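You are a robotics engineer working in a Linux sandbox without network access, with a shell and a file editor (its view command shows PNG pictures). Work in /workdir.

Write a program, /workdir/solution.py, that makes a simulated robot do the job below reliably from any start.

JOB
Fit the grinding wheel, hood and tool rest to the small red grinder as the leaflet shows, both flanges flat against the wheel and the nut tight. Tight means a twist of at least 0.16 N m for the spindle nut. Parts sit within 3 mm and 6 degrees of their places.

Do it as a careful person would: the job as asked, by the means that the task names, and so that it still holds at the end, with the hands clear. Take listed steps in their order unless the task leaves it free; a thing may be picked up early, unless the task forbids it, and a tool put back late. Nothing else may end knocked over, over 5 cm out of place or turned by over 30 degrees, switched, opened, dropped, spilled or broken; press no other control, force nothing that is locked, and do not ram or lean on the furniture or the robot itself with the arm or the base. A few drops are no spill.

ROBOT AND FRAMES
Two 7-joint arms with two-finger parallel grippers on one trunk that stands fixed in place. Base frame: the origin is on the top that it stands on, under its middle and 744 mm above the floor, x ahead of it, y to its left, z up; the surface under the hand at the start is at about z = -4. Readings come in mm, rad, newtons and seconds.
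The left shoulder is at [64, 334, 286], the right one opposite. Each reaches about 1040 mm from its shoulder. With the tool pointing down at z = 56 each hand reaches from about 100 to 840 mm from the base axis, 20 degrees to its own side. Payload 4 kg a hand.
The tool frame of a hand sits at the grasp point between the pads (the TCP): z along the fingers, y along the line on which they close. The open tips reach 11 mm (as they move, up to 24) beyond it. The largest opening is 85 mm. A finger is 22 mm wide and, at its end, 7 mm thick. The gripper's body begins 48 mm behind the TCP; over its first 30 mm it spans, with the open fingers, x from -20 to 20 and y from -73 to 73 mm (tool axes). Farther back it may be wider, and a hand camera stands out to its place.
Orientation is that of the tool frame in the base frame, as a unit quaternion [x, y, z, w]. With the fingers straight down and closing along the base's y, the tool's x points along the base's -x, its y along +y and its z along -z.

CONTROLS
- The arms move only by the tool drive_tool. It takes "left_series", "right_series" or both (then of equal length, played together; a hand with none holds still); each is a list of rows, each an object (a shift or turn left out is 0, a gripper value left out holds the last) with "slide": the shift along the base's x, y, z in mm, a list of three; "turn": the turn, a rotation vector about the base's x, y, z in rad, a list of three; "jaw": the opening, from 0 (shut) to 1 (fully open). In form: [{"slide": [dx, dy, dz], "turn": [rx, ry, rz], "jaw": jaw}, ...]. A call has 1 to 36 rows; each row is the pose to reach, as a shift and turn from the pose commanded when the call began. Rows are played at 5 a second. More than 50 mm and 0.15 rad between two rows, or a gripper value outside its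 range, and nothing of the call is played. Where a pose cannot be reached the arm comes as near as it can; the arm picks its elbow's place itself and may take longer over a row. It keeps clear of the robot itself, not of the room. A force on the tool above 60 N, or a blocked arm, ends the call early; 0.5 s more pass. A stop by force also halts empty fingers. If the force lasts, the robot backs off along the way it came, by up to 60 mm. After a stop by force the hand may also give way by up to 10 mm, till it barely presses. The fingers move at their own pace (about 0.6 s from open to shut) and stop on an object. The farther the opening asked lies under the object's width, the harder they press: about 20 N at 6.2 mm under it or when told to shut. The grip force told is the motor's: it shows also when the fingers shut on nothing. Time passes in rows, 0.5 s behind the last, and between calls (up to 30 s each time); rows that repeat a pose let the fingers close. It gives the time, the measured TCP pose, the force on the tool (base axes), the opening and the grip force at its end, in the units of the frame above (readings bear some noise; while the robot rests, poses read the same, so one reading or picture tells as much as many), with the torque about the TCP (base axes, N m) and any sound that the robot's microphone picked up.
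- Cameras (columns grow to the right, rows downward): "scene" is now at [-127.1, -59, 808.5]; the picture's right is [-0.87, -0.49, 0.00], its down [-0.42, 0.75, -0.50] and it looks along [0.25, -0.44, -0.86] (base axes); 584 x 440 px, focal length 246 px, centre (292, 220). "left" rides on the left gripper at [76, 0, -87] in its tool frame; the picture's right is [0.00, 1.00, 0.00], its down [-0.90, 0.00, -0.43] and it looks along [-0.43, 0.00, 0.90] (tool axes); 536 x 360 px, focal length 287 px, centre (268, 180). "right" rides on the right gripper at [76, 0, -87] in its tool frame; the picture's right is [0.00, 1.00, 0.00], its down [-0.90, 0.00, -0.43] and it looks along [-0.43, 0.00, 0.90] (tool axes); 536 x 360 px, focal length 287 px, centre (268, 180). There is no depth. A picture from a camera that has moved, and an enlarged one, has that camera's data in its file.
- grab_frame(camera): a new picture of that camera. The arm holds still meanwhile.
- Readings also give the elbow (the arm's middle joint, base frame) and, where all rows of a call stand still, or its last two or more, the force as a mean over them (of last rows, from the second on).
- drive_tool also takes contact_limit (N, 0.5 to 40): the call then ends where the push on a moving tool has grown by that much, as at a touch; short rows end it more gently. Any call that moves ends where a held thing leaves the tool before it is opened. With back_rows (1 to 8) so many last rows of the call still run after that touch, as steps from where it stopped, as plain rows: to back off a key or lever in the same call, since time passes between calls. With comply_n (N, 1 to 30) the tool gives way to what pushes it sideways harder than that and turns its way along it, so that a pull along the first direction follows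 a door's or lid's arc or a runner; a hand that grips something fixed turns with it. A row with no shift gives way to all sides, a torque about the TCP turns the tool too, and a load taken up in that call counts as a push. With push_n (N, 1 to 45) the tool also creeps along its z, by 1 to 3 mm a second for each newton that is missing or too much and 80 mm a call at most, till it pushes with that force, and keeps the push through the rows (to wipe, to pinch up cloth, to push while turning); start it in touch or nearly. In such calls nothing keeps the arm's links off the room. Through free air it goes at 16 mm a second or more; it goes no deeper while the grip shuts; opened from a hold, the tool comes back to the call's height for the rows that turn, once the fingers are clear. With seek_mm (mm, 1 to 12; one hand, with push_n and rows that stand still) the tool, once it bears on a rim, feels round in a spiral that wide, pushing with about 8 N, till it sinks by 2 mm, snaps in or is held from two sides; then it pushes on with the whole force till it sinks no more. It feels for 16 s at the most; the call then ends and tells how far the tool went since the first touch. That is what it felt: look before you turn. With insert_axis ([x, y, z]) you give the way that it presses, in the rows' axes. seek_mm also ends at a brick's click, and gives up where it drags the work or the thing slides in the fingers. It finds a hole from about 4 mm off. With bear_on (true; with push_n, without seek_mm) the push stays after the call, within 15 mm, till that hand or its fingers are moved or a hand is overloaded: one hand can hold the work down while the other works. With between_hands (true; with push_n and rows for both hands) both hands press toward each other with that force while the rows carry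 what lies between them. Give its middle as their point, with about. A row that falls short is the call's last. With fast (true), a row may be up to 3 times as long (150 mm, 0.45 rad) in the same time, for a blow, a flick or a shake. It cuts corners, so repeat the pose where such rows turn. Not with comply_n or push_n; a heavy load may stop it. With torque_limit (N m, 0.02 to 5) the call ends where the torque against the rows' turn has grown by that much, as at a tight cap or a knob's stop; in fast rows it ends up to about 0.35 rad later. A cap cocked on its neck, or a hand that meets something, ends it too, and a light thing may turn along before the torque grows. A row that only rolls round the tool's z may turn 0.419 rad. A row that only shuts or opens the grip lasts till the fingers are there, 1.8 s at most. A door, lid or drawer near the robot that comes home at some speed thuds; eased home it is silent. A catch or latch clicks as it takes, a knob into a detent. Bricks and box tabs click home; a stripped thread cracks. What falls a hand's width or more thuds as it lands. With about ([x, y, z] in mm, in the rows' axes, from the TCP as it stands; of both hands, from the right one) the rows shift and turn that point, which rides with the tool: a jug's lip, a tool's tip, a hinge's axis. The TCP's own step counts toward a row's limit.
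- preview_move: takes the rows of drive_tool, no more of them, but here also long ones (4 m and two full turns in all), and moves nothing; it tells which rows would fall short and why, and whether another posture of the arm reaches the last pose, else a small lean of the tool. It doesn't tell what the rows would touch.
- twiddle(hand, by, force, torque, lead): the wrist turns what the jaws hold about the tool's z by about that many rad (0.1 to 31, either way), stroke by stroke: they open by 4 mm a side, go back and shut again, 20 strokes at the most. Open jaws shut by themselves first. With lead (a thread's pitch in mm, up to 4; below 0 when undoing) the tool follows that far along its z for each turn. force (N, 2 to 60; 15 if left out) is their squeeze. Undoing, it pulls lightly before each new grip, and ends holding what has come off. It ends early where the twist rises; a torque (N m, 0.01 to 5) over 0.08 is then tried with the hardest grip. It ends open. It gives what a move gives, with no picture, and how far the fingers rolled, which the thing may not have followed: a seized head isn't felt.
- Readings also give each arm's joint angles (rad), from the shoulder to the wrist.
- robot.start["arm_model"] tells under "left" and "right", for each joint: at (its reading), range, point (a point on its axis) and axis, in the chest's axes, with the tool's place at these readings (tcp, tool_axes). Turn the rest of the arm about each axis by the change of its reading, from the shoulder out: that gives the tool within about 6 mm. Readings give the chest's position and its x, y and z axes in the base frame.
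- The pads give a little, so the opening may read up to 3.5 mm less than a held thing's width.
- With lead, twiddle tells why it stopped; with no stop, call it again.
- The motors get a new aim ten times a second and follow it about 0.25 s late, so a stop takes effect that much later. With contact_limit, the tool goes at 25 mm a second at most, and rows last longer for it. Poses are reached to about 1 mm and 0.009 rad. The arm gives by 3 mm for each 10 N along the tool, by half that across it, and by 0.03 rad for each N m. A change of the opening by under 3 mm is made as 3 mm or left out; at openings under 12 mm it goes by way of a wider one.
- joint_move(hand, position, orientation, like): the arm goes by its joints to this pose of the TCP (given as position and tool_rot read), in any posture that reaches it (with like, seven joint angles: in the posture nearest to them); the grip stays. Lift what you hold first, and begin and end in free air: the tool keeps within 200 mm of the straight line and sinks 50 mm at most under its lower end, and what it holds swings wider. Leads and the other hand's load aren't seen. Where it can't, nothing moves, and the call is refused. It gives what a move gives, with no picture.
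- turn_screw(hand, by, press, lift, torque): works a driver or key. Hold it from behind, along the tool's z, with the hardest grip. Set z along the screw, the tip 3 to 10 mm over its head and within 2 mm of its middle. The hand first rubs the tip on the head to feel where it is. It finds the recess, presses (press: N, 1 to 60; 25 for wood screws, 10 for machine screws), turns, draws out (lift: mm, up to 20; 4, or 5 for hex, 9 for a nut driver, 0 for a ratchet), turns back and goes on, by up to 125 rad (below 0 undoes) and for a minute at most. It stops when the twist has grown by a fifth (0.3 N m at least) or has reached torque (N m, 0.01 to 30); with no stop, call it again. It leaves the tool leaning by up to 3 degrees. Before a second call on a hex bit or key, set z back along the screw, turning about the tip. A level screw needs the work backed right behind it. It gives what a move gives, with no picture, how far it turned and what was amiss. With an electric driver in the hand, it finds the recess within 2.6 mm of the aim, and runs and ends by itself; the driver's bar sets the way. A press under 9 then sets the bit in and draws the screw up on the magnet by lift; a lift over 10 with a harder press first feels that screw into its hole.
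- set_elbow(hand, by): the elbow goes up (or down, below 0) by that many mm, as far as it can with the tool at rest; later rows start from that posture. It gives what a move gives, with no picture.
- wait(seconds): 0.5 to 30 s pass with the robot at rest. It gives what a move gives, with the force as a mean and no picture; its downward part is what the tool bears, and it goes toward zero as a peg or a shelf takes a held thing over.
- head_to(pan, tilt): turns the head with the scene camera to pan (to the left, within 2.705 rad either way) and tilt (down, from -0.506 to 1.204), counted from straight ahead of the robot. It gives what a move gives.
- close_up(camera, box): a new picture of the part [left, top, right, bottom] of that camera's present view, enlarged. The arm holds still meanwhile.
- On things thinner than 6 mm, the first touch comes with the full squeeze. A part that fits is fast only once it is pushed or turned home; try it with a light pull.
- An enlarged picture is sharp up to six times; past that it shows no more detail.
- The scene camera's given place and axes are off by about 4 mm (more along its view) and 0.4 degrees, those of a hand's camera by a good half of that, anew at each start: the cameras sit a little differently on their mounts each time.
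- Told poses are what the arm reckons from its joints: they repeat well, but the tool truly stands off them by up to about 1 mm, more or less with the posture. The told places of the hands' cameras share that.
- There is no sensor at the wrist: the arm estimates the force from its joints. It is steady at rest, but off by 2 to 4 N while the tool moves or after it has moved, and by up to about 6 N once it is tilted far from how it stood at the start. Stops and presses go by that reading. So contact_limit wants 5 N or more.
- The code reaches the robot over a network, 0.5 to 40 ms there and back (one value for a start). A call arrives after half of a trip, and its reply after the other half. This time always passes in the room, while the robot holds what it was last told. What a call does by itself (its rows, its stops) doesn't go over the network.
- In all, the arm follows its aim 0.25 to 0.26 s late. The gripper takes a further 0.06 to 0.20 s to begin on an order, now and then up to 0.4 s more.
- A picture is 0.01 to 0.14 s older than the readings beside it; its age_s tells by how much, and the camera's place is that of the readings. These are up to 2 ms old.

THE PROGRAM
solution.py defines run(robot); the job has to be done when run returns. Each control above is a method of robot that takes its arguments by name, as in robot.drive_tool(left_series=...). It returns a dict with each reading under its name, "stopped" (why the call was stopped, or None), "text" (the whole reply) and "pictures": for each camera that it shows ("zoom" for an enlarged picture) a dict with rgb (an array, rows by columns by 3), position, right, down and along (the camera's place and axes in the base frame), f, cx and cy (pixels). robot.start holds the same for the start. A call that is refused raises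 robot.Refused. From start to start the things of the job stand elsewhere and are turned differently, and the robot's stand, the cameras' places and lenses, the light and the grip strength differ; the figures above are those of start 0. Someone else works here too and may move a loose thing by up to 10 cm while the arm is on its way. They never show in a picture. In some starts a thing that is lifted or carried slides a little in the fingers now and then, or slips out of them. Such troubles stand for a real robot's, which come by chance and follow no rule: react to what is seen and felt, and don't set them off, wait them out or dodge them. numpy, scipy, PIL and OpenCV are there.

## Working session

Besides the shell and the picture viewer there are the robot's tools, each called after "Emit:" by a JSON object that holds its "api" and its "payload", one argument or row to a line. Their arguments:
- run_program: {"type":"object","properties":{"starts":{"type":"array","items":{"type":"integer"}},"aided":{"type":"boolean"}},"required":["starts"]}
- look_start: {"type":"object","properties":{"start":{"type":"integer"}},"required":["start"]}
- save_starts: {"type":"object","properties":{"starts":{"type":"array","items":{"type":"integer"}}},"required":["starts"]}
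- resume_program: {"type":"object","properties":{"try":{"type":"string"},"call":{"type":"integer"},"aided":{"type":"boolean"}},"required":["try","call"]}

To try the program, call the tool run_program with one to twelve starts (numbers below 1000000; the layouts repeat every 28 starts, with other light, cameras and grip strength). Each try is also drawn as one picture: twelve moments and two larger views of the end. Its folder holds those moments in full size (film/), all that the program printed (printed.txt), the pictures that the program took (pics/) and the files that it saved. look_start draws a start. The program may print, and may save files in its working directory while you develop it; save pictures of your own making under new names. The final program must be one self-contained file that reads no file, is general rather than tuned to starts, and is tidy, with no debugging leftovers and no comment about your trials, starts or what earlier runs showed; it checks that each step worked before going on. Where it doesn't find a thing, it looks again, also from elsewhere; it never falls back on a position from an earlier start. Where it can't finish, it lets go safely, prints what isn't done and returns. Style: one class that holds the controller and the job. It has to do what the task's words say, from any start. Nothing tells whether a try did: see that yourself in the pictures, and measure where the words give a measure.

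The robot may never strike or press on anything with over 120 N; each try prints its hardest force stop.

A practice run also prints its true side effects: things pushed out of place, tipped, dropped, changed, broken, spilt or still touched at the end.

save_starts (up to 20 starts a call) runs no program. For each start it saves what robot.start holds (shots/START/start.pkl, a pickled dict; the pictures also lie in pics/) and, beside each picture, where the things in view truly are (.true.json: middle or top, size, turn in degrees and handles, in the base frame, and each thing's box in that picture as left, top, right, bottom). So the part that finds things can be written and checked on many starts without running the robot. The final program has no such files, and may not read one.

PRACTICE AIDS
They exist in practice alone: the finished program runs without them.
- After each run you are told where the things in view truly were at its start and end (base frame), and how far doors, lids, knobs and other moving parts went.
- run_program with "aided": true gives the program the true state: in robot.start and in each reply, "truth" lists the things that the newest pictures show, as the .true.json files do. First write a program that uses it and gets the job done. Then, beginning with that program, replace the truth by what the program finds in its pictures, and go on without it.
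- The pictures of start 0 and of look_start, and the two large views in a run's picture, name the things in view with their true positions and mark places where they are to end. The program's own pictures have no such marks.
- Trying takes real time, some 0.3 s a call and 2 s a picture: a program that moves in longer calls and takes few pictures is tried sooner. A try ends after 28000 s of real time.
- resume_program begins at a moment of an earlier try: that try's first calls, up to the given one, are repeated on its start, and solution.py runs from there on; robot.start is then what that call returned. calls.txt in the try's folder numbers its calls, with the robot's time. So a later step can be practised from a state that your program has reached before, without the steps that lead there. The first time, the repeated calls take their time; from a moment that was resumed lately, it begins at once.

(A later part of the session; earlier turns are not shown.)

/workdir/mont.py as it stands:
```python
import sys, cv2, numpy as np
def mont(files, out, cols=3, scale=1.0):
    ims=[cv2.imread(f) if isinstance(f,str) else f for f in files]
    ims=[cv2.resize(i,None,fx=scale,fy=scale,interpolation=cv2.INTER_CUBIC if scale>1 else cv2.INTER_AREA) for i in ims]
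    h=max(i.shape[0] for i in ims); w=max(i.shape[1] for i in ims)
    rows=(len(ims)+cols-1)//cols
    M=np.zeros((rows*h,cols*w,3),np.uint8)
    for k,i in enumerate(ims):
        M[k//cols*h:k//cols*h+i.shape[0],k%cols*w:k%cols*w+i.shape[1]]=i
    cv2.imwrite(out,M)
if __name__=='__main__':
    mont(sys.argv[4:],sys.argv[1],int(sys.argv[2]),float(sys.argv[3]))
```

```bash
cd /workdir && sed -n 1010,1400p solution.py
```

```text
        self.fold(base @ shift(z=UPPER_ARM) @ turn(0.3 * Y) @ shift(z=FOREARM) @ turn(1.8 * Y)
                  @ shift(z=HAND) @ ABOUT_FACE, np.array([self.home[self.hand], 0, 0, 0.3, 0, 1.8, 0]))
        self.parked.add(self.hand)

    def use(self, hand):
        """Makes this hand the working one, with the other out of the way."""
        if hand != self.hand and self.hand not in self.parked:
            self.park()
        self.hand = hand
        if hand in self.parked:
            ready = shift(*self.shoulder[hand]) @ turn(self.home[hand] * Z) @ READY
            self.fold(ready, self.posture([ready]))
            self.parked.remove(hand)

    # ------------------------------------------------------------ keeping clear

    def note_open(self, points, margin=110):
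        """Widens the part of the room that is known to be free of walls."""
        self.open_room = np.maximum(self.open_room, (points @ COMPASS.T).max(0) + margin)

    def beyond(self, points):
        """How far points lie outside the open room."""
        return (points @ COMPASS.T - self.open_room).max(-1)

    def room(self, points, enough=np.inf, skip=()):
        """How far points are from the nearest thing."""
        return functools.reduce(np.minimum, (gaps(*thing, points, enough)
                                             for name, thing in self.things.items() if name not in skip))

    def load_balls(self):
        """Balls that wrap the held part, in the form of the hand's."""
        points = carry(self.held.pose, PARTS[self.held.name].model["edge"][::5, :3])
        return np.column_stack([points, np.full((len(points), 2), 6)])

    def overhung(self):
        """Whether the hand or its load would meet the grinder or the wheel on the way straight up."""
        points = carry(self.tool(), np.vstack([hand_balls(self.held.width), self.load_balls()])[:, :3])
        others = self.things.keys() - {"grinder", "wheel"}
        return self.room(points + np.arange(15, 130, 8)[:, None, None] * Z, skip=others).min() < 0

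    def crowding(self, tools, balls, skip=()):
        """A cost for each tool pose, by how near the balls that it carries come to anything."""
        points = balls[:, :3] @ np.swapaxes(tools[..., :3, :3], -1, -2) + tools[..., None, :3, 3]
        radii, wanted = balls[:, 3:].T
        large = radii > 0.4 * radii.max()
        beyond = self.beyond(points[..., large, :]) + radii[large]
        return (squeeze(self.room(points, radii + wanted, skip) - radii, wanted).max(-1)
                + (beyond.max(-1).clip(0) / 25) ** 2)

    def effort(self, courses, widths, skip=()):
        """The cost of each course for each hand, with the fingers at these openings."""
        courses = np.array(courses)
        balls = np.unique(np.vstack([hand_balls(width) for width in widths]), axis=0)
        crowding = self.crowding(courses, balls, skip).max(1)
        for pose in self.blocked:
            crowding += 3 * np.exp(-(((courses - pose) / (0.4, 0.4, 0.4, 40)) ** 2).sum((2, 3))).max(1)
        return np.array([strain(self.shoulder[hand], courses)[0] + crowding for hand in HANDS])

    def choose(self, costs):
        """Takes up the hand with the cheapest option, and returns that option's number."""
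        costs = costs + [[0.4 * (hand in self.parked)] for hand in HANDS]
        side, option = np.unravel_index(costs.argmin(), costs.shape)
        if costs[side, option] > IMPOSSIBLE:
            raise Trouble("neither hand gets there")
        self.use(HANDS[side])
        return option

    # ------------------------------------------------------------ looking

    def picture(self, camera=None, box=None):
        camera = camera or self.hand
        screens = [thing for name, thing in self.things.items() if name not in ("bench", "trunk")]
        if camera in HANDS:
            screens += [self.things["trunk"], (fingers(self.state[camera + "_gripper_width"]), self.tool(camera))]
        if box is None:
            picture = self.call("grab_frame", camera=camera)["pictures"][camera]
        else:
            picture = self.call("close_up", camera=camera, box=box)["pictures"]["zoom"]
        return dict(view_of(picture, self.mount[camera], screens), source=camera)

    def blank_view(self):
        """The working hand's camera as it stands now, for choosing a close-up without a new picture."""
        return dict(view_of(self.robot.start["pictures"][self.hand]), source=self.hand,
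                    camera=self.tool() @ self.lens[self.hand] @ self.mount[self.hand])

    def enlarge(self, view, points, margin):
        """A close-up, from where the view was taken, of these points and margin mm round them."""
        frame = np.array(view["rgb"].shape[1::-1])
        pixels = project(view, points)
        margin *= view["f"] / np.linalg.norm(np.mean(points, 0) - view["camera"][:3, 3])
        low, high = (pixels.min(0) - margin).clip(0, frame), (pixels.max(0) + margin).clip(0, frame)
        extent = frame * np.clip(((high - low) / frame).max(), 0.2, 1)
        corner = ((low + high - extent) / 2).clip(0, frame - extent)
        return self.picture(view["source"], [int(edge) for edge in (*corner, *(corner + extent))])

    def calibrate(self):
        """Finds how the working hand's camera sits on its mount, from where it sees the fingers."""
        shots = []
        for opening, box in ((30, [148, 160, 388, 320]), (FULL_OPENING, None)):
            self.jaw(opening)
            view = dict(self.picture(box=box), screens=())
            shots.append((view, fingers(self.reading("gripper_width")), self.tool()))

        def mount(values):
            return shift(*values[:3]) @ turn_about(110 * Z, values[3:])

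        def attempt(guess):
            values, counts = fit(lambda trial: [(dict(view, camera=view["camera"] @ guess @ mount(trial)), *rest)
                                                for view, *rest in shots], (3, 3, 4, 0.002, 0.002, 0.004), (3, *FINE))
            return share(counts), guess @ mount(values)

        guesses = [shift(z=along) for along in (-4, 4)]
        self.mount[self.hand] = self.mount[self.hand] @ best_of(map(attempt, guesses))[1]

    def look_at(self, points, distance, earlier=(), lowest=0):
        """Brings a hand camera to where it sees the points, away from the earlier views if it can."""
        target = np.mean(points, 0)
        ways = [(0, 0)] + list(itertools.product((0.3, 0.6), np.arange(8) * np.pi / 4))
        cameras = np.array([shift(*target) @ turn(bearing * Z) @ turn(tilt * Y) @ shift(z=distance)
                            @ turn(spin * Z) @ DOWN @ turn(-0.08 * X)
                            for tilt, bearing in ways for spin in np.arange(12) * np.pi / 6])
        eyes, tools = cameras[:, :3, 3], cameras @ inverse(self.lens[self.hand])
        unseen = np.repeat([np.any([hidden(model, carry(inverse(pose), points), carry(inverse(pose), eye))
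                                    for model, pose in self.things.values()], 0).mean() for eye in eyes[::12]], 12)
        costs = self.effort(tools[:, None], [FULL_OPENING]) + 3 * unseen + 3 * (1 - unit(eyes - target)[:, 2])
        costs += 1 + tools[:, 2, 2] + ((lowest - tools[:, 2, 3]).clip(0) / 15) ** 2
        costs += [0.1 * np.linalg.norm(tools[:, :3, 0] - self.aim[hand][:3, 0], axis=1) for hand in HANDS]
        for view in earlier:
            costs += 2 * np.exp(8 * (unit(eyes - target) @ unit(view["camera"][:3, 3] - target) - 1))
        self.travel([tools[self.choose(costs)]], FULL_OPENING)
        view = self.picture()
        self.bare.append(bare_places(view, self.bench))
        return view

    def views_of(self, places, distance):
        """Yields views of the bench at these places, as far as a hand gets there."""
        views = []
        for place in places:
            centre = np.array([*place[:2], self.bench + 30])
            try:
                views.append(self.look_at(circle(centre, distance / 4), distance, views, self.bench + distance - 110))
            except Trouble:
                continue
            yield views[-1], centre

    def members(self, name):
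        if name == "rack":
            return [(RACK, ALONE)] + [(PARTS[part].model, in_rack(part)) for part in self.racked]
        return [({"grinder": GRINDER, "leaflet": LEAFLET}.get(name) or PARTS[name].model, ALONE)]

    def spot(self, name, view, centre, radius):
        """Searches a view for a thing that stands upright, and checks the likely places in close-ups.
        Returns the poses that hold, each after its score, the best first."""
        lifts, degrees, slack, panels = {
            "grinder": ([sized(self.size) @ shift(75, 0, SPINDLE_HEIGHT)], range(0, 360, 5), 6, [0]),
            "leaflet": ([sized(size) for size in (0.93, 0.98, 1.03, 1.08)], range(-150, -29, 4), 8, (0, -100, 100)),
            "rack": ([sized(self.size)], range(0, 360, 4), 5, [0])}[name]
        stances = [shift(z=self.bench) @ turn(np.radians(angle) * Z) @ lift for angle in degrees for lift in lifts]
        members, spread = self.members(name), (5, 5, 3 * (name == "leaflet"), 0, 0, 0.1, 0.03 * (name != "rack"))
        model = members[0][0]
        view = dict(view, screens=[screen for screen in view["screens"] if screen[0] is not model])
        guesses, found = search(view, members, stances, self.bench, slack, centre, radius), []
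        for score, pose in guesses:
            if score > max(0.25, 0.7 * guesses[0][0]):
                fits = [refine([view], members, pose @ shift(x=x), spread, (1.5 * slack, slack, *COARSE[1:4]))[1]
                        for x in panels]  # a printed grid also fits one panel aside
                pose = best_of((evidence(support(view, model, placed)), placed) for placed in fits)[1]
                zoom = self.enlarge(view, carry(pose, model["edge"][:, :3]), 20)
                confirmed, pose = refine([zoom], members, pose, spread, COARSE[1:])
                confirmed -= ((size_of(pose) - 1) / 0.2) ** 4
                if confirmed > 0.4 + 0.15 * (name == "leaflet"):
                    found.append((confirmed + 0.5 * score, pose))
        return ranked(found)

    def note(self, name, pose):
        """Records where a thing is, and with it the things that go with it."""
        model = self.members(name)[0][0]
        self.things[name] = (model, pose)
        self.note_open(carry(pose, model["edge"][:, :3]), 110 if upright(pose) and name not in STACK else 15)
        if name == "rack":
            self.things.update({part: (PARTS[part].model, pose @ in_rack(part)) for part in self.racked})
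        if name == "hood" and upright(pose) and pose[2, 3] < self.bench + 80:
            socket = carry(pose, (0, SOCKET_Y, -45))
            self.things["holder"] = (HOLDER, shift(*socket[:2], self.bench) @ turn(heading(pose) * Z)
                                     @ sized(self.size) @ shift(x=50))
        if name == "grinder":
            self.size = size_of(pose)
            self.bench = pose[2, 3] - SPINDLE_HEIGHT * self.size
            self.things["bench"] = (BENCH, shift(z=self.bench))

    def find(self, name, places):
        """Looks for the grinder or the rack round each of the places in turn."""
        for view, centre in self.views_of(places, 440):
            for _, pose in self.spot(name, view, centre, 330):
                return self.note(name, pose)
        raise Hopeless(f"the {name} is not to be found")

    def close_look(self, name, view, rough):
        """Fits a part in a close-up; it lies near the first of the rough poses, but any way round.
        Returns the best pose's resemblance, the close-up and the likely poses."""
        model, members = PARTS[name].model, self.members(name)
        middle, span = carry(rough[0], model["middle"]), np.linalg.norm(model["half"])
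        zoom = dict(self.enlarge(view, [middle], 1.1 * span + 15), screens=())

        def fitted(guess, lean, blur):
            pose = refine([zoom], members, guess, (5, 5, 10, lean, lean, 0.2, 0), np.geomspace(blur, 0.25, 7))[1]
            return evidence(support(zoom, model, pose)), pose

        fits = []
        for tumbled in (False, True):
            stances = [shift(z=middle[2]) @ turn(angle * Z) @ attitude @ sized(self.size) @ shift(*-model["middle"])
                       for attitude in attitudes(name, tumbled) for angle in np.arange(16) * np.pi / 8]
            found = search(zoom, members, stances, middle[2], span / 12, middle, 0.4 * span + 8, keep=8)
            fits += [fitted(guess, 0.2 * tumbled, span / 12) for guess in rough[:3] + [pose for _, pose in found]]
        for rocking in (0.25, 0.12):
            fits += [fitted(turn_about(carry(pose, model["middle"]), lean) @ pose, 0.2, span / 25)
                     for _, pose in distinct(fits, 2) for lean in circle(0, rocking)[::2]]
        poses = [pose for _, pose in distinct(fits, 6)]
        return resemblance(zoom, model, poses[0]), zoom, poses

    def second_look(self, name, zoom, poses):
        """Checks the poses from a close-up from another side. Returns the best one's resemblance, and it."""
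        model = PARTS[name].model
        view = self.look_at(carry(poses[0], model["edge"][::7, :3]), 200 + np.linalg.norm(model["half"]), [zoom])
        _, other, more = self.close_look(name, view, poses)
        both, eyes = [zoom, other], np.array([zoom["camera"][:3, 3], other["camera"][:3, 3]])
        rays = np.array([carry(pose, model["middle"]) for pose in (poses[0], more[0])]) - eyes
        crossing = eyes[0] + rays[0] * np.linalg.lstsq(rays.T, eyes[1] - eyes[0], rcond=None)[0][0]
        moved = [nudged(pose, crossing - carry(pose, model["middle"])) for pose in poses + more]
        best = best_of(triangulate(both, model, pose) for pose in poses[:2] + more[:2] + moved)
        if name == "tool rest" and upright(best[2]):  # it cannot stand with a slight lean
            erect = shift(*best[2][:3, 3]) @ turn(heading(best[2]) * Z) @ sized(self.size)
            best = triangulate(both, model, erect, 1e-7)
        return best[1:]

    def locate(self, name, places, likely=()):
        """Looks for a part round each of the places in turn, and measures it from two sides."""
        model, members = PARTS[name].model, self.members(name)
        span = np.linalg.norm(model["half"])
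        distance, tried = min(12 * span + 30, 440), np.zeros((0, 3))
        stances = [shift(z=self.bench + 5) @ turn(angle * Z) @ sized(self.size) @ standing(model, attitude)
                   for attitude in attitudes(name) for angle in np.arange(0, 2 * np.pi, 2 / np.sqrt(span))]
        for view, centre in self.views_of(places, distance):
            found = search(view, members, stances, self.bench, 0.43 * np.sqrt(span), centre, 0.75 * distance, 60)
            guesses, looks = [*likely, *(pose for score, pose in found if score > 0.65 * found[0][0])], []
            while guesses and len(looks) < 6:
                middles = np.array([carry(pose, model["middle"]) for pose in guesses])
                near = np.linalg.norm(middles - middles[0], axis=1) < 0.6 * span
                if (np.linalg.norm(tried - middles[0], axis=1) < 0.6 * span).sum() < 3:
                    looks.append(self.close_look(name, view, list(itertools.compress(guesses, near))))
                    tried = np.vstack([tried, middles[0]])
                guesses = list(itertools.compress(guesses, ~near))
            for confirmed, zoom, poses in ranked(looks)[:3]:
                with contextlib.suppress(Trouble):
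                    if confirmed > 0.55:
                        confirmed, pose = self.second_look(name, zoom, poses)
                        if confirmed > 0.63:
                            return self.note(name, pose)
        raise Hopeless(f"the {name} is not to be found")

    def head_views(self):
        """Yields views of the bench from the head, each with the place that it looks at."""
        for swing in (0.7, 0):
            self.call("head_to", pan=0.7 * self.robot.start["head pan, tilt"][0] + swing, tilt=0.75)
            view = self.picture("scene")
            yield view, on_level(view, view["centre"], 150)

    def find_leaflets(self, views, radius):
        """Keeps the arms clear, from now on, of every place where these views show a leaflet."""
        found = [entry for view, centre in views for entry in self.spot("leaflet", view, centre, radius)]
        for _, pose in distinct(found, 3, 300, np.inf):
            self.things[f"leaflet at {pose[:2, 3].round()}"] = (LEAFLET, pose)
            self.note_open(carry(pose, [(-130, 0, 0), (130, 0, 0)]))

    def measure_grinder(self):
        """Measures the grinder's place and the kit's size from three sides, and its height by touch."""
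        views = []
        for _ in range(3):
            pose = self.things["grinder"][1]
            views.append(self.look_at(carry(pose, WORKPLACE), 250, views[::2]))
            views.append(self.enlarge(views[-1], carry(pose, [(-30, 0, 0), (SPINDLE_END, 0, 0)]), 30))
            confirmed, pose = refine(views, [(GRINDER, ALONE)], pose, (3, 3, 2, 0, 0, 0.03, 0.02), (3, *FINE))
            self.note("grinder", pose)
        if confirmed < 0.35:
            raise Trouble("the grinder does not look as it should")
        pose = nudged(pose, self.feel_spindle() * Z)
        self.note("grinder", refine(views, [(GRINDER, ALONE)], pose, (3, 3, 0, 0, 0, 0.03, 0.02), FINE)[1])

    def feel_spindle(self):
        """Touches the spindle with shut fingers, and tells how much higher it is than it seemed."""
        top = self.at_grinder(40, 0, SPINDLE_RADIUS)
        tools = [top @ turn(angle * Z) @ DOWN @ shift(z=-tip_reach(0)) for angle in np.arange(8) * np.pi / 4]
        courses = [tool @ APPROACH[1:] for tool in tools]
        above, touching = course = courses[self.choose(self.effort(shift(z=5) @ courses, [0]))]
        self.travel(course, 0)
        self.move(nudged(touching, 7 * Z))
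        self.slide(-18 * Z, step=2, contact_limit=6)
        rise = self.tool()[2, 3] - touching[2, 3]
        self.move(above)
        if abs(rise) > 6:
            raise Trouble("the spindle is not where it seemed to be")
        return rise

    def at_grinder(self, x=0.0, y=0.0, z=0.0):
        """The pose of a place on the grinder that is given at the kit's nominal size."""
        return rigid(self.things["grinder"][1] @ shift(x, y, z))

    def round_grinder(self, side):
        """Places to look at, first those on this side along the spindle."""
        return [self.at_grinder(side * x - 40, y)[:3, 3]
                for x, y in ((310, 20), (310, 20), (-310, 20), (560, 0), (0, 200), (0, -200), (-560, 0), (310, 20))]

    def prepare(self):
        """Measures the hands' cameras and folds the arms out of the way."""
        for self.hand in HANDS:
            self.calibrate()
            self.parked.clear()
            self.park()
        self.parked.update(HANDS)

    def survey(self):
        """Finds the things of the job, beginning where the head looked at the start."""
        head = view_of(self.robot.start["pictures"]["scene"])
        gaze = on_level(head, head["centre"], self.bench)
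        self.find_leaflets(self.head_views(), 520)
        for _ in range(3):
            try:
                self.find("grinder", [gaze, gaze] + [(300, y) for y in (0, -400, 400, -650, 650)])
                behind = self.at_grinder(30, 150)[:3, 3]
                if not any(model is LEAFLET and np.linalg.norm(pose[:3, 3] - behind) < 350
                           for model, pose in self.things.values()):
                    self.find_leaflets(self.views_of([behind, behind], 480), 260)
                self.measure_grinder()
                self.locate("hood", self.round_grinder(-1))
                self.locate("tool rest", [self.things["hood"][1][:3, 3], *self.round_grinder(-1)])
                return self.find("rack", self.round_grinder(1))
            except MISHAPS as trouble:
                print(trouble)
        raise Trouble("the kit is not all there")

    # ------------------------------------------------------------ planning

    def way_in(self, name):
        """A part's seat, the direction from which it comes, and how far out it meets its spindle or socket."""
        part = PARTS[name]
        seat = self.at_grinder(*part.seat)
        if name not in STACK:
            return seat, Z, PEG_DEPTH * self.size
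        return seat, seat[:3, 0], (SPINDLE_END - part.faces[0] - part.seat[0]) * self.size

    def round_spindle(self, angle):
        return self.at_grinder() @ turn(angle * X) @ inverse(self.at_grinder())

    def on_spindle(self, pose, overhang=8):
        """Whether a part's middle lies on the spindle's axis, and no farther than this beyond its end."""
        x, y, z = carry(inverse(self.things["grinder"][1]), pose[:3, 3])
        return x < SPINDLE_END + overhang and np.hypot(y, z) < 8

    def stages(self, name):
        """How a part is moved off its seat where its way in begins, and where it ends."""
        _, way, gate = self.way_in(name)
        start = shift(*(gate + (14 if name in STACK else 25)) * way)
        if name != "nut":
            return np.array([start, ALONE])
        end = shift(*(THREAD_START - PARTS[name].seat[0]) * self.size * way)
        return np.array([start, end, self.round_spindle(-0.6) @ end])

    def ease(self, name, poses, ways, before=ALONE[None], after=ALONE[None]):
        """The cost of a course of the tool, by hand, by pose of the part and by grasp."""
        courses = before @ poses[:, None, None] @ np.array([way.tool for way in ways])[:, None] @ after
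        slant, widths = 1 + courses[..., 2, 2], np.array([way.width for way in ways])
        costs = np.full((len(HANDS), len(poses), len(ways)), np.inf)
        for width in set(widths):
            some = (slant.max(-1) < 0.75) & (widths == width)
            if some.any():
                costs[:, some] = self.effort(courses[some], (width, width + PLAY), [name])
        return np.where(costs < IMPOSSIBLE, costs + 3 * slant.mean(-1), np.inf)

    def resting_poses(self, name, near, stances=()):
        """Poses in which a part can be left on bare places of the bench; in steady attitudes, if none are given."""
        model, bare = PARTS[name].model, np.vstack(self.bare)
        if not len(bare):
            raise Trouble("the bench has no bare place")
        places = bare[:, :3] * (1, 1, 0) + self.bench * Z
        free = np.min([bare[:, 3], self.room(places + 10 * Z, skip=("bench", name)),
                       self.room(places + 10 * Z, skip=self.things.keys() - {"trunk", *HANDS}) - 35], 0)
        costs = (squeeze(free - 0.7 * model["half"].max(), 80) + (self.beyond(places) / 150 + 2).clip(0) ** 2
                 + np.linalg.norm([places - near, places - self.at_grinder()[:3, 3]], axis=2).sum(0) / 600)
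        poses = []
        for _ in range(5):
            place = places[costs.argmin()]
```

```bash
cd /workdir && sed -n 1400,1832p solution.py
```

```text
            place = places[costs.argmin()]
            costs = costs + 2 * (np.linalg.norm(places - place, axis=1) < 100)
            poses += [shift(*place) @ turn(angle * Z) @ rigid(sized(self.size) @ standing(model, attitude))
                      for attitude in stances or attitudes(name)[:{"hood": 3, "tool rest": 5}.get(name, 1)]
                      for angle in np.arange(8) * np.pi / 4]
        return np.array(poses)

    def plan(self, name):
        """The easiest way to take a part to its seat, or else to a pose from which it can get there."""
        ways, starts = grasps(name, self.size), likenesses(name, self.things[name][1])
        goals = np.array([self.way_in(name)[0] @ turn(roll * X) for roll in (ROLLS if name in STACK else [0])])
        own = np.add.outer([0.4 * (hand in self.parked) for hand in HANDS], [way.cost for way in ways])[:, None]
        take = self.ease(name, starts, ways, after=APPROACH) + own
        if name in self.racked:  # it already faces the way that it is to go on
            take[:, starts[:, :3, 0] @ starts[0, :3, 0] < 0] += 2
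        put = self.ease(name, goals, ways, before=self.stages(name))
        costs = take.min(1, keepdims=True) + put
        final = np.isfinite(costs).any()
        if not final:
            goals = self.resting_poses(name, starts[0, :3, 3])
            between = np.hstack([self.ease(name, some, ways, after=APPROACH[::2]) for some in np.split(goals, 10)])
            onward = put.min(1, keepdims=True)
            for _ in range(3):
                remaining = (between + own + onward).min((0, 2))[:, None] + REGRASP
                onward = np.minimum(onward, (between + remaining).min(1, keepdims=True))
            repeats = [2 * self.regrasps.count((name, way.width)) for way in ways]
            costs = take.min(1, keepdims=True) + between + remaining + repeats
        side, goal, way = np.unravel_index(costs.argmin(), costs.shape)
        if np.isinf(costs.min()):
            raise Trouble(f"neither hand can take the {name} to its place")
        return Plan(HANDS[side], ways[way], starts[take[side, :, way].argmin()], goals[goal], final)

    # ------------------------------------------------------------ taking and leaving a part

    def sight(self, name, pose, spread, axes=np.eye(3), likeness=0):
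        """Looks closely at a part that should be near this pose and show so much likeness, and returns its pose."""
        model, pose = PARTS[name].model, rigid(pose) @ sized(self.size)
        zoom = self.enlarge(self.blank_view(), carry(pose, model["edge"][:, :3]), 14)
        confirmed, pose = best_of(refine([zoom], [(model, ALONE)], pose, spread, blurs, axes)
                                  for blurs in ((3, *FINE), FINE[2:]))
        if confirmed < 0.4 or (likeness and resemblance(zoom, model, pose) < likeness):
            raise Trouble(f"the {name} is not where it should be")
        self.things[name] = (model, pose)
        return pose

    def grip(self, width):
        """Shuts the fingers on a part of this width, and anew a little higher where they catch what it lies in."""
        self.jaw(0)
        for _ in range(3):
            if self.reading("gripper_width") > width + 1.5:
                self.jaw(width + PLAY)
                self.slide(1.5 * Z)
                self.jaw(0)
        return self.reading("gripper_width")

    def take(self, name, plan):
        """Goes to a part, looks at it on the way down, grips it and lifts it clear."""
        self.use(plan.hand)
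        pose, grasp = plan.start, plan.grasp
        self.travel(pose @ grasp.tool @ APPROACH, FULL_OPENING)
        spread = (3, 3, 0, 0, 0, 0.04, 0.004) if name in self.racked else (2, 2, 0.2, 0.005, 0.005, 0.04, 0)
        for _ in range(2):
            pose = self.sight(name, pose, spread)
            self.move(rigid(pose) @ grasp.tool @ APPROACH[1], opening=grasp.width + PLAY)
        goal = rigid(pose) @ grasp.tool
        self.move(goal, contact_limit=8)
        if np.linalg.norm(difference(self.tool(), goal)[0]) > 2.5:
            self.blocked.append(goal)
            raise Trouble(f"the fingers do not get round the {name}")
        width = self.grip(grasp.width)
        if abs(width - grasp.width) > min(4, 0.7 * grasp.width):
            raise Trouble(f"the fingers missed the {name}")
        held = inverse(self.tool()) @ pose
        self.held = Held(name, shift(y=inverse(grasp.tool)[1, 3] - held[1, 3]) @ held, width)
        self.forget(name)
        if self.on_spindle(pose) and name in STACK:
            self.slide(difference(pose, self.stages(name)[0] @ self.way_in(name)[0])[0], step=4)
        elif name == "hood" and upright(pose):
            self.slide(32 * unit(pose[:3, 2]), step=8)
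        elif pose[2, 3] < self.bench + 70 and self.overhung():
            self.move(goal @ APPROACH[0], step=8)
        else:
            self.slide(32 * Z, step=8)

    def forget(self, name):
        """Strikes a part off the map, and returns its last pose."""
        self.racked = [part for part in self.racked if part != name]
        return self.things.pop(name)[1]

    def set_down(self, goal):
        """Brings the held part to a pose on the bench."""
        tool = goal @ inverse(rigid(self.held.pose))
        self.travel([shift(z=30) @ tool, tool])
        self.move(shift(z=-4) @ tool, step=2, contact_limit=7)

    def lay_aside(self):
        """Brings the held part to the bench: in a steady attitude if the hand can, or else as it hangs."""
        name, pose, width = self.held
        for stances in ([], [self.tool() @ rigid(pose), DOWN @ rigid(pose)]):
            goals = self.resting_poses(name, self.tool()[:3, 3], stances)
            costs = self.ease(name, goals, [Grasp(inverse(rigid(pose)), width, 0)], after=APPROACH)
            if np.isfinite(costs[HANDS.index(self.hand)]).any():
                return self.set_down(goals[costs[HANDS.index(self.hand)].argmin()])
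        raise Trouble(f"there is no room for the {name}")

    def let_go(self):
        """Opens the fingers a little and draws the hand back along them."""
        if self.held:
            self.things[self.held.name] = (PARTS[self.held.name].model, self.tool() @ self.held.pose)
            self.held = None
        self.move(self.tool())
        self.jaw(self.reading("gripper_width") + PLAY)
        self.move(self.aim[self.hand] @ APPROACH[1], step=10)

    def free_hand(self):
        """Leaves what the hand still holds where it cannot fall, and draws the hand back."""
        for _ in range(3):
            try:
                if self.held and self.reading("gripper_width") > 1 and not (
                        self.held.name in STACK and self.on_spindle(self.tool() @ self.held.pose, overhang=1)):
                    self.lay_aside()
                return self.let_go()
            except Trouble as trouble:
                print(trouble)

    def clear_away(self, name):
        """Takes a part off the spindle again, and leaves it on the bench."""
        ways, starts = grasps(name, self.size), likenesses(name, self.things[name][1])
        costs = self.ease(name, starts, ways, after=APPROACH) + [way.cost for way in ways]
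        start, way = divmod(self.choose(costs.reshape(len(HANDS), -1)), len(ways))
        self.take(name, Plan(self.hand, ways[way], starts[start], None, False))
        self.free_hand()

    # ------------------------------------------------------------ fitting a part

    def measure_held(self):
        """Measures, in the same pictures, how the part has slid or swung in the fingers and where the grinder is."""
        name, tool = self.held.name, self.tool()
        model, guess = PARTS[name].model, tool @ self.held.pose
        wide = self.picture()
        views = [wide, self.enlarge(wide, carry(guess, model["edge"][:, :3]), 20)]
        pads = tool @ shift(z=tip_reach(self.held.width) - 7) @ turn(np.arctan2(-tool[2, 0], -tool[2, 2]) * Y)

        def slipped(slip, swing=0, cant=0, give=1, flip=ALONE):
            spread = (0.04 + abs(swing), 0.3, 0.03 + 2 * give, 0.007 + abs(cant), 0.0005 + 0.05 * give, 0.003, 0.005)
            start, local = pads @ shift(z=slip) @ turn(swing * Y + cant * X), inverse(pads) @ guess @ flip
            confirmed, moved = refine(views[1:], [(model, local)], start, spread, FINE, pads[:3, :3])
            placed = rigid(moved) @ local
            doubt = (0.15 + max(0.003 * slip, -0.02 * slip) + 0.1 * (abs(swing) + (flip is ABOUT_FACE))
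                     + (not in_grip(model, inverse(tool) @ placed, self.held.width)))
            return confirmed + resemblance(views[1], model, placed) - give * doubt, placed

        swings = [0] if name in STACK else (0, -0.12, 0.12)
        best = best_of([slipped(0, give=0), slipped(0, flip=ABOUT_FACE)]
                       + [slipped(slip, swing) for slip in range(-8, 28, 4) for swing in swings])
        if best[0] < 1.2:
            turns = [(swing, 0) for swing in np.linspace(-1.5, 1.5, 16)] + [(0, cant) for cant in swings[1:]]
            best = best_of([best] + [slipped(slip, *angles) for slip in (0, 6, 12) for angles in turns])
        confirmed, pose = best
        if confirmed < 0.6:
            raise Trouble(f"the {name} does not show in the fingers")
        self.held = self.held._replace(pose=inverse(tool) @ pose)
        if np.linalg.norm(difference(guess, pose)[1]) > 0.3:
            raise Trouble(f"the {name} is the wrong way round in the fingers")
        for view in views:
            view["screens"].append((model, pose))
        self.remeasure_grinder(views)

    def remeasure_grinder(self, views):
        confirmed, pose = refine(views, [(GRINDER, ALONE)], self.things["grinder"][1],
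                                 (0.5, 0.5, 0, 0, 0, 0.001, 0), FINE)
        if confirmed > 0.3:
            self.things["grinder"] = (GRINDER, pose)

    def short_of(self, home, way):
        """How far the tool stands from a pose, along the way back from it."""
        return difference(home, self.tool())[0] @ way

    def push_home(self, home, way, margin, guided=np.inf):
        """Pushes the held part on, and lets the hand feel round where it catches within the guided stretch.
        Tells whether it got within margin of home."""
        for _ in range(5):
            self.slide((margin - 3 - self.short_of(home, way)) * way, step=2, contact_limit=9)
            self.move(nudged(self.tool(), -5 * way), step=2)
            if self.short_of(home, way) > margin and self.lag()[0] @ way > 2.2:
                if self.short_of(home, way) > guided:
                    break
                self.play([self.tool()] * 5, push_n=10, seek_mm=5, insert_axis=(-way).tolist())
            if self.short_of(home, way) < margin:
                return self.short_of(home, way) > -8
        return False

    def bear_down(self):
        """Goes on down till the held hood bears; it would stay as high in its socket as it is left."""
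        for _ in range(3):
            if self.lag()[0] @ Z < 2.2:
                self.slide(-3 * Z, step=2)

    def ease_on_wheel(self, home, way):
        """The wheel would tip in the fingers under a push, so it is tried lightly on the bush, place by place."""
        meeting = PARTS["wheel"].width * self.size
        for across, up, _ in (0 * Z, *circle(0, 1.6)[1::3], *circle(0, 3)[::2]):
            end = nudged(home, across * np.cross(way, Z) + up * Z)
            self.move(nudged(end, (meeting + 3) * way), step=3)
            self.move(nudged(end, (meeting - 6) * way), step=2)
            if self.lag()[0] @ way < 2.4:
                self.move(nudged(self.tool(), -(self.short_of(home, way) + 1) * way), step=2)
                if self.short_of(home, way) < 4.5:
                    return True
        return False

    def start_thread(self, way):
        """Turns the nut onto the thread, and tells by a light pull whether it has taken."""
        self.slide(-3.5 * way, step=2)
        self.play([self.round_spindle(-0.12 * k) @ self.aim[self.hand] for k in range(1, 6)])
        self.move(nudged(self.tool(), 5 * way), step=2)
        return self.lag()[0] @ way < -2.5

    def insert(self, name, goal):
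        """Brings the held part to its seat."""
        rolled = inverse(self.way_in(name)[0]) @ goal
        self.travel(self.stages(name) @ goal @ inverse(rigid(self.held.pose)))
        for aside in (0, 0, 0) if name in STACK else (0, *circle(0, 3.5)[1::3], *circle(0, 7)[::2]):
            self.measure_held()
            seat, way, gate = self.way_in(name)
            home = nudged(seat, aside) @ rolled @ inverse(rigid(self.held.pose))
            clear = gate + (4 if name in STACK else 11)
            self.move(nudged(home, clear * way), GENTLE)
            if name == "wheel":
                done = self.ease_on_wheel(home, way)
            elif name == "nut":
                self.push_home(home, way, gate - 4.5)
                done = -8 < self.short_of(home, way) < gate and self.start_thread(way)
            else:
                done = self.push_home(home, way, 3, np.inf if name in STACK else gate / 2)
            if done:
                return
            self.slide((clear + 6 - self.short_of(home, way)) * way, step=4)
        self.blocked.append(home)
        raise Trouble(f"the {name} does not go to its seat")

    def off_seat(self, name):
        """How far, in mm and rad, a part stood from its seat when it was last seen."""
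        seat, middle = self.way_in(name)[0], shift(*self.size * PARTS[name].model["middle"])
        offsets = np.linalg.norm([difference(seat @ middle, pose @ middle)
                                  for pose in likenesses(name, self.things[name][1])], axis=2)
        return offsets[offsets[:, 1].argmin()]

    def seated(self, name):
        """A ring may stand out as long as the outer flange is still to push it home; the hood has play."""
        distance, angle = self.off_seat(name)
        return distance < (11 if name in STACK[:-2] else 6 if name == "hood" else 4.5) and angle < 0.105

    def inspect(self, name):
        """Looks at a part that should be on its seat, and tells how far off it is."""
        seat, way, _ = self.way_in(name)
        if name in STACK:
            guess = nudged(seat, difference(seat, self.things[name][1])[0] @ way * way)
            self.sight(name, guess, (1, 0.2, 0.1, 0, 0.01, 0.01, 0), seat[:3, :3])
        elif name == "hood":
            self.sight(name, seat, (0.3, 0.5, 0.5, 0.01, 0.002, 0.01, 0), seat[:3, :3])
        else:  # from above, a tool rest that leans beside its socket looks much like one in it
            self.sight(name, seat, (1, 1, 0, 0, 0, 0.02, 0), seat[:3, :3], likeness=0.65)
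            if self.off_seat(name)[0] > 3:
                raise Trouble(f"the {name} may be beside its socket")
        return self.off_seat(name)[0]

    def bush_outside(self):
        """The wheel can squeeze the bush out through its bore. Tells whether it shows in front of the wheel."""
        outside = self.things["grinder"][1] @ shift(x=SPINDLE_END - 12)
        if self.close_look("bush", self.blank_view(), [outside])[0] > 0.55:
            with contextlib.suppress(Hopeless):
                self.locate("bush", [outside[:3, 3]] * 2, [outside])
        return not self.seated("bush")

    # ------------------------------------------------------------ tightening the nut

    def reach_nut(self):
        """Puts the open fingers round the nut, and returns the poses of a stroke that turns it."""
        seat, width = self.way_in("nut")[0], PARTS["nut"].width * self.size
        options = [(shift(x=out) @ turn(lean * Y) @ side @ DOWN @ shift(z=over - tip_reach(width)),
                    np.linspace(middle + sweep / 2, middle - sweep / 2, int(sweep / 0.14) + 2),
                    out / 10 + 2 * lean ** 2 + 0.5 * (side is ABOUT_FACE) - sweep + middle ** 2 - over / 20)
                   for out, over in ((4, 8), (8, 8)) for lean in (0, 0.2, 0.4) for side in (ALONE, ABOUT_FACE)
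                   for sweep in (1.2, 0.8, 0.5) for middle in (0, -0.3, 0.3, -0.6, 0.6)]
        courses = [[seat @ turn(rolls[0] * X) @ tool @ APPROACH[1],
                    *(seat @ turn(roll * X) @ tool for roll in (rolls[0], rolls.mean(), rolls[-1]))]
                   for tool, rolls, _ in options]
        choice = self.choose(self.effort(courses, (width, width + PLAY), ["nut"]) + [cost for *_, cost in options])
        tool, rolls, _ = options[choice]
        self.travel(courses[choice], FULL_OPENING)
        self.remeasure_grinder([self.picture()])
        stroke = [self.way_in("nut")[0] @ turn(roll * X) @ tool for roll in rolls]
        self.move(stroke[0], GENTLE, opening=width + PLAY)
        return stroke

    def turn_nut(self, stroke, push):
        """Grips, turns, opens and goes back, till the strokes come to half a turn."""
        for _ in range(0, 22, len(stroke) - 1):
            self.jaw(0)
            self.play([nudged(pose, -push * self.way_in("nut")[1]) for pose in stroke[1:]])
            self.jaw(PARTS["nut"].width * self.size + PLAY)
            self.play(stroke[-2::-1])

    def thumb_nut(self, stroke, press):
        """Presses one pad of the open hand on the nut's rim, harder than a weak grip can, and draws it along.
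        Returns the twist that the nut bears, in N m."""
        radius = PARTS["nut"].radius * self.size
        aside, sink = FULL_OPENING / 2 - radius - 2, tip_reach(2 * radius) - tip_reach(FULL_OPENING) + 3
        options = [(pose @ shift(0, side * aside, sink), side * pose[:3, 1]) for pose in stroke[:6] for side in (-1, 1)]
        costs = self.effort([[pose] for pose, _ in options], [FULL_OPENING], ["nut"])[HANDS.index(self.hand)]
        pose, onto = options[np.argmin(costs + [abs(onto[2]) for _, onto in options])]
        along = np.cross(self.way_in("nut")[1], onto)
        pose = nudged(pose, -6 * along)
        self.jaw(FULL_OPENING)
        self.move(pose, GENTLE)
        idle = self.reading("contact_force")
        for depth in range(6, 40, 2):
            self.move(nudged(pose, depth * onto), step=3)
            if (idle - self.reading("contact_force")) @ onto > press:
                break
        self.slide(15 * along, step=2)
        drag = (idle - self.reading("contact_force")) @ along
        self.slide(-depth * onto, step=3)
        self.move(stroke[0], GENTLE)
        return drag * radius / 1000

    def tighten(self):
        """Turns the nut down till it is seen to go no farther, and bears more twist than is asked."""
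        stroke = self.reach_nut()
        way, least, stalls, presses, tight = self.way_in("nut")[1], np.inf, 0, [30, 34, 38, 40, 40], False
        while presses and not tight and stalls < 6:
            gap = self.inspect("nut")
            out = self.things["nut"][1][:3, 3] @ way
            stalls, least = (0, out) if out < least - 0.35 else (stalls + 1, least)
            tight = stalls and gap < 3 and self.thumb_nut(stroke, presses.pop(0)) > 1.4 * TIGHT
            if not tight:
                self.turn_nut(stroke[:5] if gap < 2 else stroke, 1 if gap < 6 else 3)
        if gap > 3:
            raise Trouble("the nut does not run down the thread")
        if not tight:
            print("the nut turns no farther, but its twist reads low")
        self.move(self.aim[self.hand] @ APPROACH[1], step=10)

    # ------------------------------------------------------------ the whole job

    def recover(self, name):
        """Empties the hand and looks for a part afresh, outward from where it last was."""
        self.free_hand()
        if self.held:
            raise Trouble(f"the {name} cannot be put down")
        if name in self.racked:
            with contextlib.suppress(Hopeless):
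                self.find("rack", [self.things["rack"][1][:3, 3]])
        last = self.forget(name)
        middle = carry(last, PARTS[name].model["middle"])
        try:
            self.locate(name, [middle, middle, *circle(middle, 170)[::4], *circle(middle, 360)[::2], middle], [last])
        finally:
            self.things.setdefault(name, (PARTS[name].model, last))

    def advance(self, name):
        """Takes a part one step toward its seat. Tells whether it is fitted then."""
        if name == "bush" and self.on_spindle(self.things["wheel"][1]):
            self.clear_away(name if self.on_spindle(self.things[name][1]) else "wheel")
            return False
        if not (self.on_spindle(self.things[name][1]) if name == "nut" else self.seated(name)):
            plan = self.plan(name)
            self.take(name, plan)
            if not plan.final:
                self.regrasps.append((name, plan.grasp.width))
                self.set_down(plan.goal)
                self.let_go()
                return False
            self.insert(name, plan.goal)
            if name == "hood":
                self.bear_down()
            self.let_go()
        if name == "nut":
            self.tighten()
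        self.jaw(FULL_OPENING)
        self.inspect(name)
        if not self.seated(name):
            raise Trouble(f"the {name} is off its seat")
        if name == "wheel" and self.bush_outside():
            print("the bush has come out of the wheel")
            self.fit_part("bush")
            return False
        self.note(name, self.way_in(name)[0] @ sized(self.size))
        return True

    def fit_part(self, name):
        amiss, troubles = False, set()
        for _ in range(24):
            try:
                if amiss:
                    self.recover(name)
                amiss = False
                if self.advance(name):
                    return
            except Hopeless:
                raise
            except MISHAPS as trouble:
                print(trouble)
                if str(trouble) in troubles:  # what goes wrong twice is tried from another side
                    self.blocked.append(self.aim[self.hand])
                troubles.add(str(trouble))
                amiss = True
        raise Hopeless(f"the {name} cannot be fitted")

    def check_hood(self, grinder):
        """The hood sits loose and may have been touched. It is judged by the grinder's pose that it was fitted to."""
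        self.things["grinder"] = (GRINDER, grinder)
        self.look_at(carry(grinder, WORKPLACE), 300)
        self.fit_part("hood")

    def work(self):
        left = list(PARTS)
        try:
            self.prepare()
            self.survey()
            while left:
                grinder = self.things["grinder"][1]
                self.fit_part(left[0])
                left.pop(0)
            self.check_hood(grinder)
        except MISHAPS as trouble:
            print(f"{trouble}; not fitted: {', '.join(left) or 'nothing'}")
            self.free_hand()


def run(robot):
    Fitter(robot).work()
```

```bash
cd /workdir && cat pc.py lg.sh mk.sh tmp/quiet.py | head -150; ls runs/082_start277 runs/082_start277/pics | head -20; ls runs/082_start277/pics | tail -40
```

```text
import sys,glob,cv2
from mont import mont
# pc.py RUN:START:call,call : pictures by their call number (the last picture up to that call)
ims=[]
for a in sys.argv[1:]:
    r,s,ns=a.split(':'); d=f'runs/{int(r):03d}_start{s}'
    calls=[int(l.split()[0]) for l in open(d+'/calls.txt') if 'grab_frame' in l or 'close_up' in l]
    files=sorted(glob.glob(d+'/pics/*.png'),key=lambda p:int(p.split('/')[-1].split('_')[0]))[-len(calls):]
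    for n in ns.split(','):
        f=glob.glob(f'{d}/film/{int(n[1:]):02d}_*')[0] if n[0]=='f' else files[sum(c<=int(n) for c in calls)-1]
        p=cv2.resize(cv2.imread(f),(536,360)); cv2.putText(p,f'{s}:{n}',(3,14),0,.5,(0,255,255)); ims.append(p)
mont(ims,'tmp/m.png',min(3,len(ims)) if len(ims)!=4 else 2,1)
#!/bin/bash
# lg.sh RUN START FROMCALL TOCALL [exclude-regex]
awk -v a=$3 -v b=$4 '$1~/^[0-9]+$/ && $1+0>=a && $1+0<=b' runs/$(printf %03d $((10#$1)))_start$2/log.txt | grep -Ev "${5:-  fit|  text|search}" | sed 's/  */ /g; s/k1.000//' | cut -c1-${W:-170}
#!/bin/bash
cd /workdir; if [ "$1" = final ]; then cat src/[a-z]_*.py > solution.py; else cat src/[a-z]_*.py hook.py $1 > solution.py; fi; python -m py_compile solution.py && (python -m pyflakes solution.py 2>/dev/null | head; wc -l solution.py)
print = lambda *a: (P('PRINT', *a), builtins.print(*a) if 'not fitted' in str(a[0]) or 'twist' in str(a[0]) else 0)
runs/082_start277:
calls.txt
film
film.png
pics
printed.txt
solution.py

runs/082_start277/pics:
000_left.json
000_left.png
000_right.json
000_right.png
000_scene.json
000_scene.png
002_zoom.json
002_zoom.png
004_right.json
004_right.png
008_zoom.json
363_zoom.json
363_zoom.png
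377_zoom.json
377_zoom.png
391_zoom.json
391_zoom.png
417_zoom.json
417_zoom.png
443_zoom.json
443_zoom.png
469_zoom.json
469_zoom.png
508_zoom.json
508_zoom.png
525_zoom.json
525_zoom.png
530_zoom.json
530_zoom.png
532_zoom.json
532_zoom.png
542_right.json
542_right.png
543_zoom.json
543_zoom.png
551_zoom.json
551_zoom.png
556_zoom.json
556_zoom.png
558_zoom.json
558_zoom.png
568_right.json
568_right.png
569_zoom.json
569_zoom.png
577_zoom.json
577_zoom.png
582_right.json
582_right.png
584_zoom.json
584_zoom.png
```

```bash
cd /workdir && sed -n 455,526p runs/082_start277/calls.txt | cut -c1-260
```

```text
455 644.9 s drive_tool
456 646.2 s drive_tool
457 647.8 s drive_tool
458 649.1 s drive_tool
459 650.1 s drive_tool
460 651.4 s drive_tool
461 651.4 s close_up
462 652.6 s drive_tool
463 655.5 s drive_tool
464 656.6 s drive_tool
465 657.4 s drive_tool
466 658.1 s drive_tool
467 658.8 s drive_tool
468 659.5 s drive_tool
469 660.3 s drive_tool
470 661.0 s drive_tool
471 661.7 s drive_tool
472 662.4 s drive_tool
473 664.6 s drive_tool
474 666.7 s drive_tool
475 669.6 s drive_tool
476 671.1 s drive_tool
477 671.9 s drive_tool
478 671.9 s close_up
479 673.5 s drive_tool
480 675.0 s set_elbow
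481 679.5 s drive_tool
482 680.2 s drive_tool
483 680.3 s close_up
484 681.5 s drive_tool
485 681.5 s close_up
486 682.3 s drive_tool
487 684.6 s drive_tool
488 685.5 s drive_tool
489 686.8 s drive_tool
490 688.1 s drive_tool
491 689.0 s set_elbow
492 696.2 s drive_tool
493 696.9 s drive_tool
494 696.9 s grab_frame
495 697.0 s close_up
496 699.4 s drive_tool
497 703.5 s drive_tool
498 704.6 s drive_tool
499 705.3 s drive_tool
500 706.3 s drive_tool
501 707.8 s drive_tool
502 709.1 s drive_tool
503 709.1 s close_up
504 711.0 s drive_tool
505 712.4 s set_elbow
506 715.0 s drive_tool
507 715.8 s drive_tool
508 715.8 s close_up
509 717.0 s drive_tool
510 717.0 s close_up
511 717.8 s drive_tool
512 720.1 s drive_tool
513 721.6 s drive_tool
514 723.1 s drive_tool
515 726.2 s drive_tool
516 727.1 s set_elbow
517 733.0 s drive_tool
518 735.1 s drive_tool
519 735.1 s grab_frame
520 735.2 s close_up
521 737.5 s drive_tool
522 741.4 s drive_tool
523 742.5 s drive_tool
524 743.2 s drive_tool
525 744.1 s drive_tool
526 745.6 s drive_tool
```

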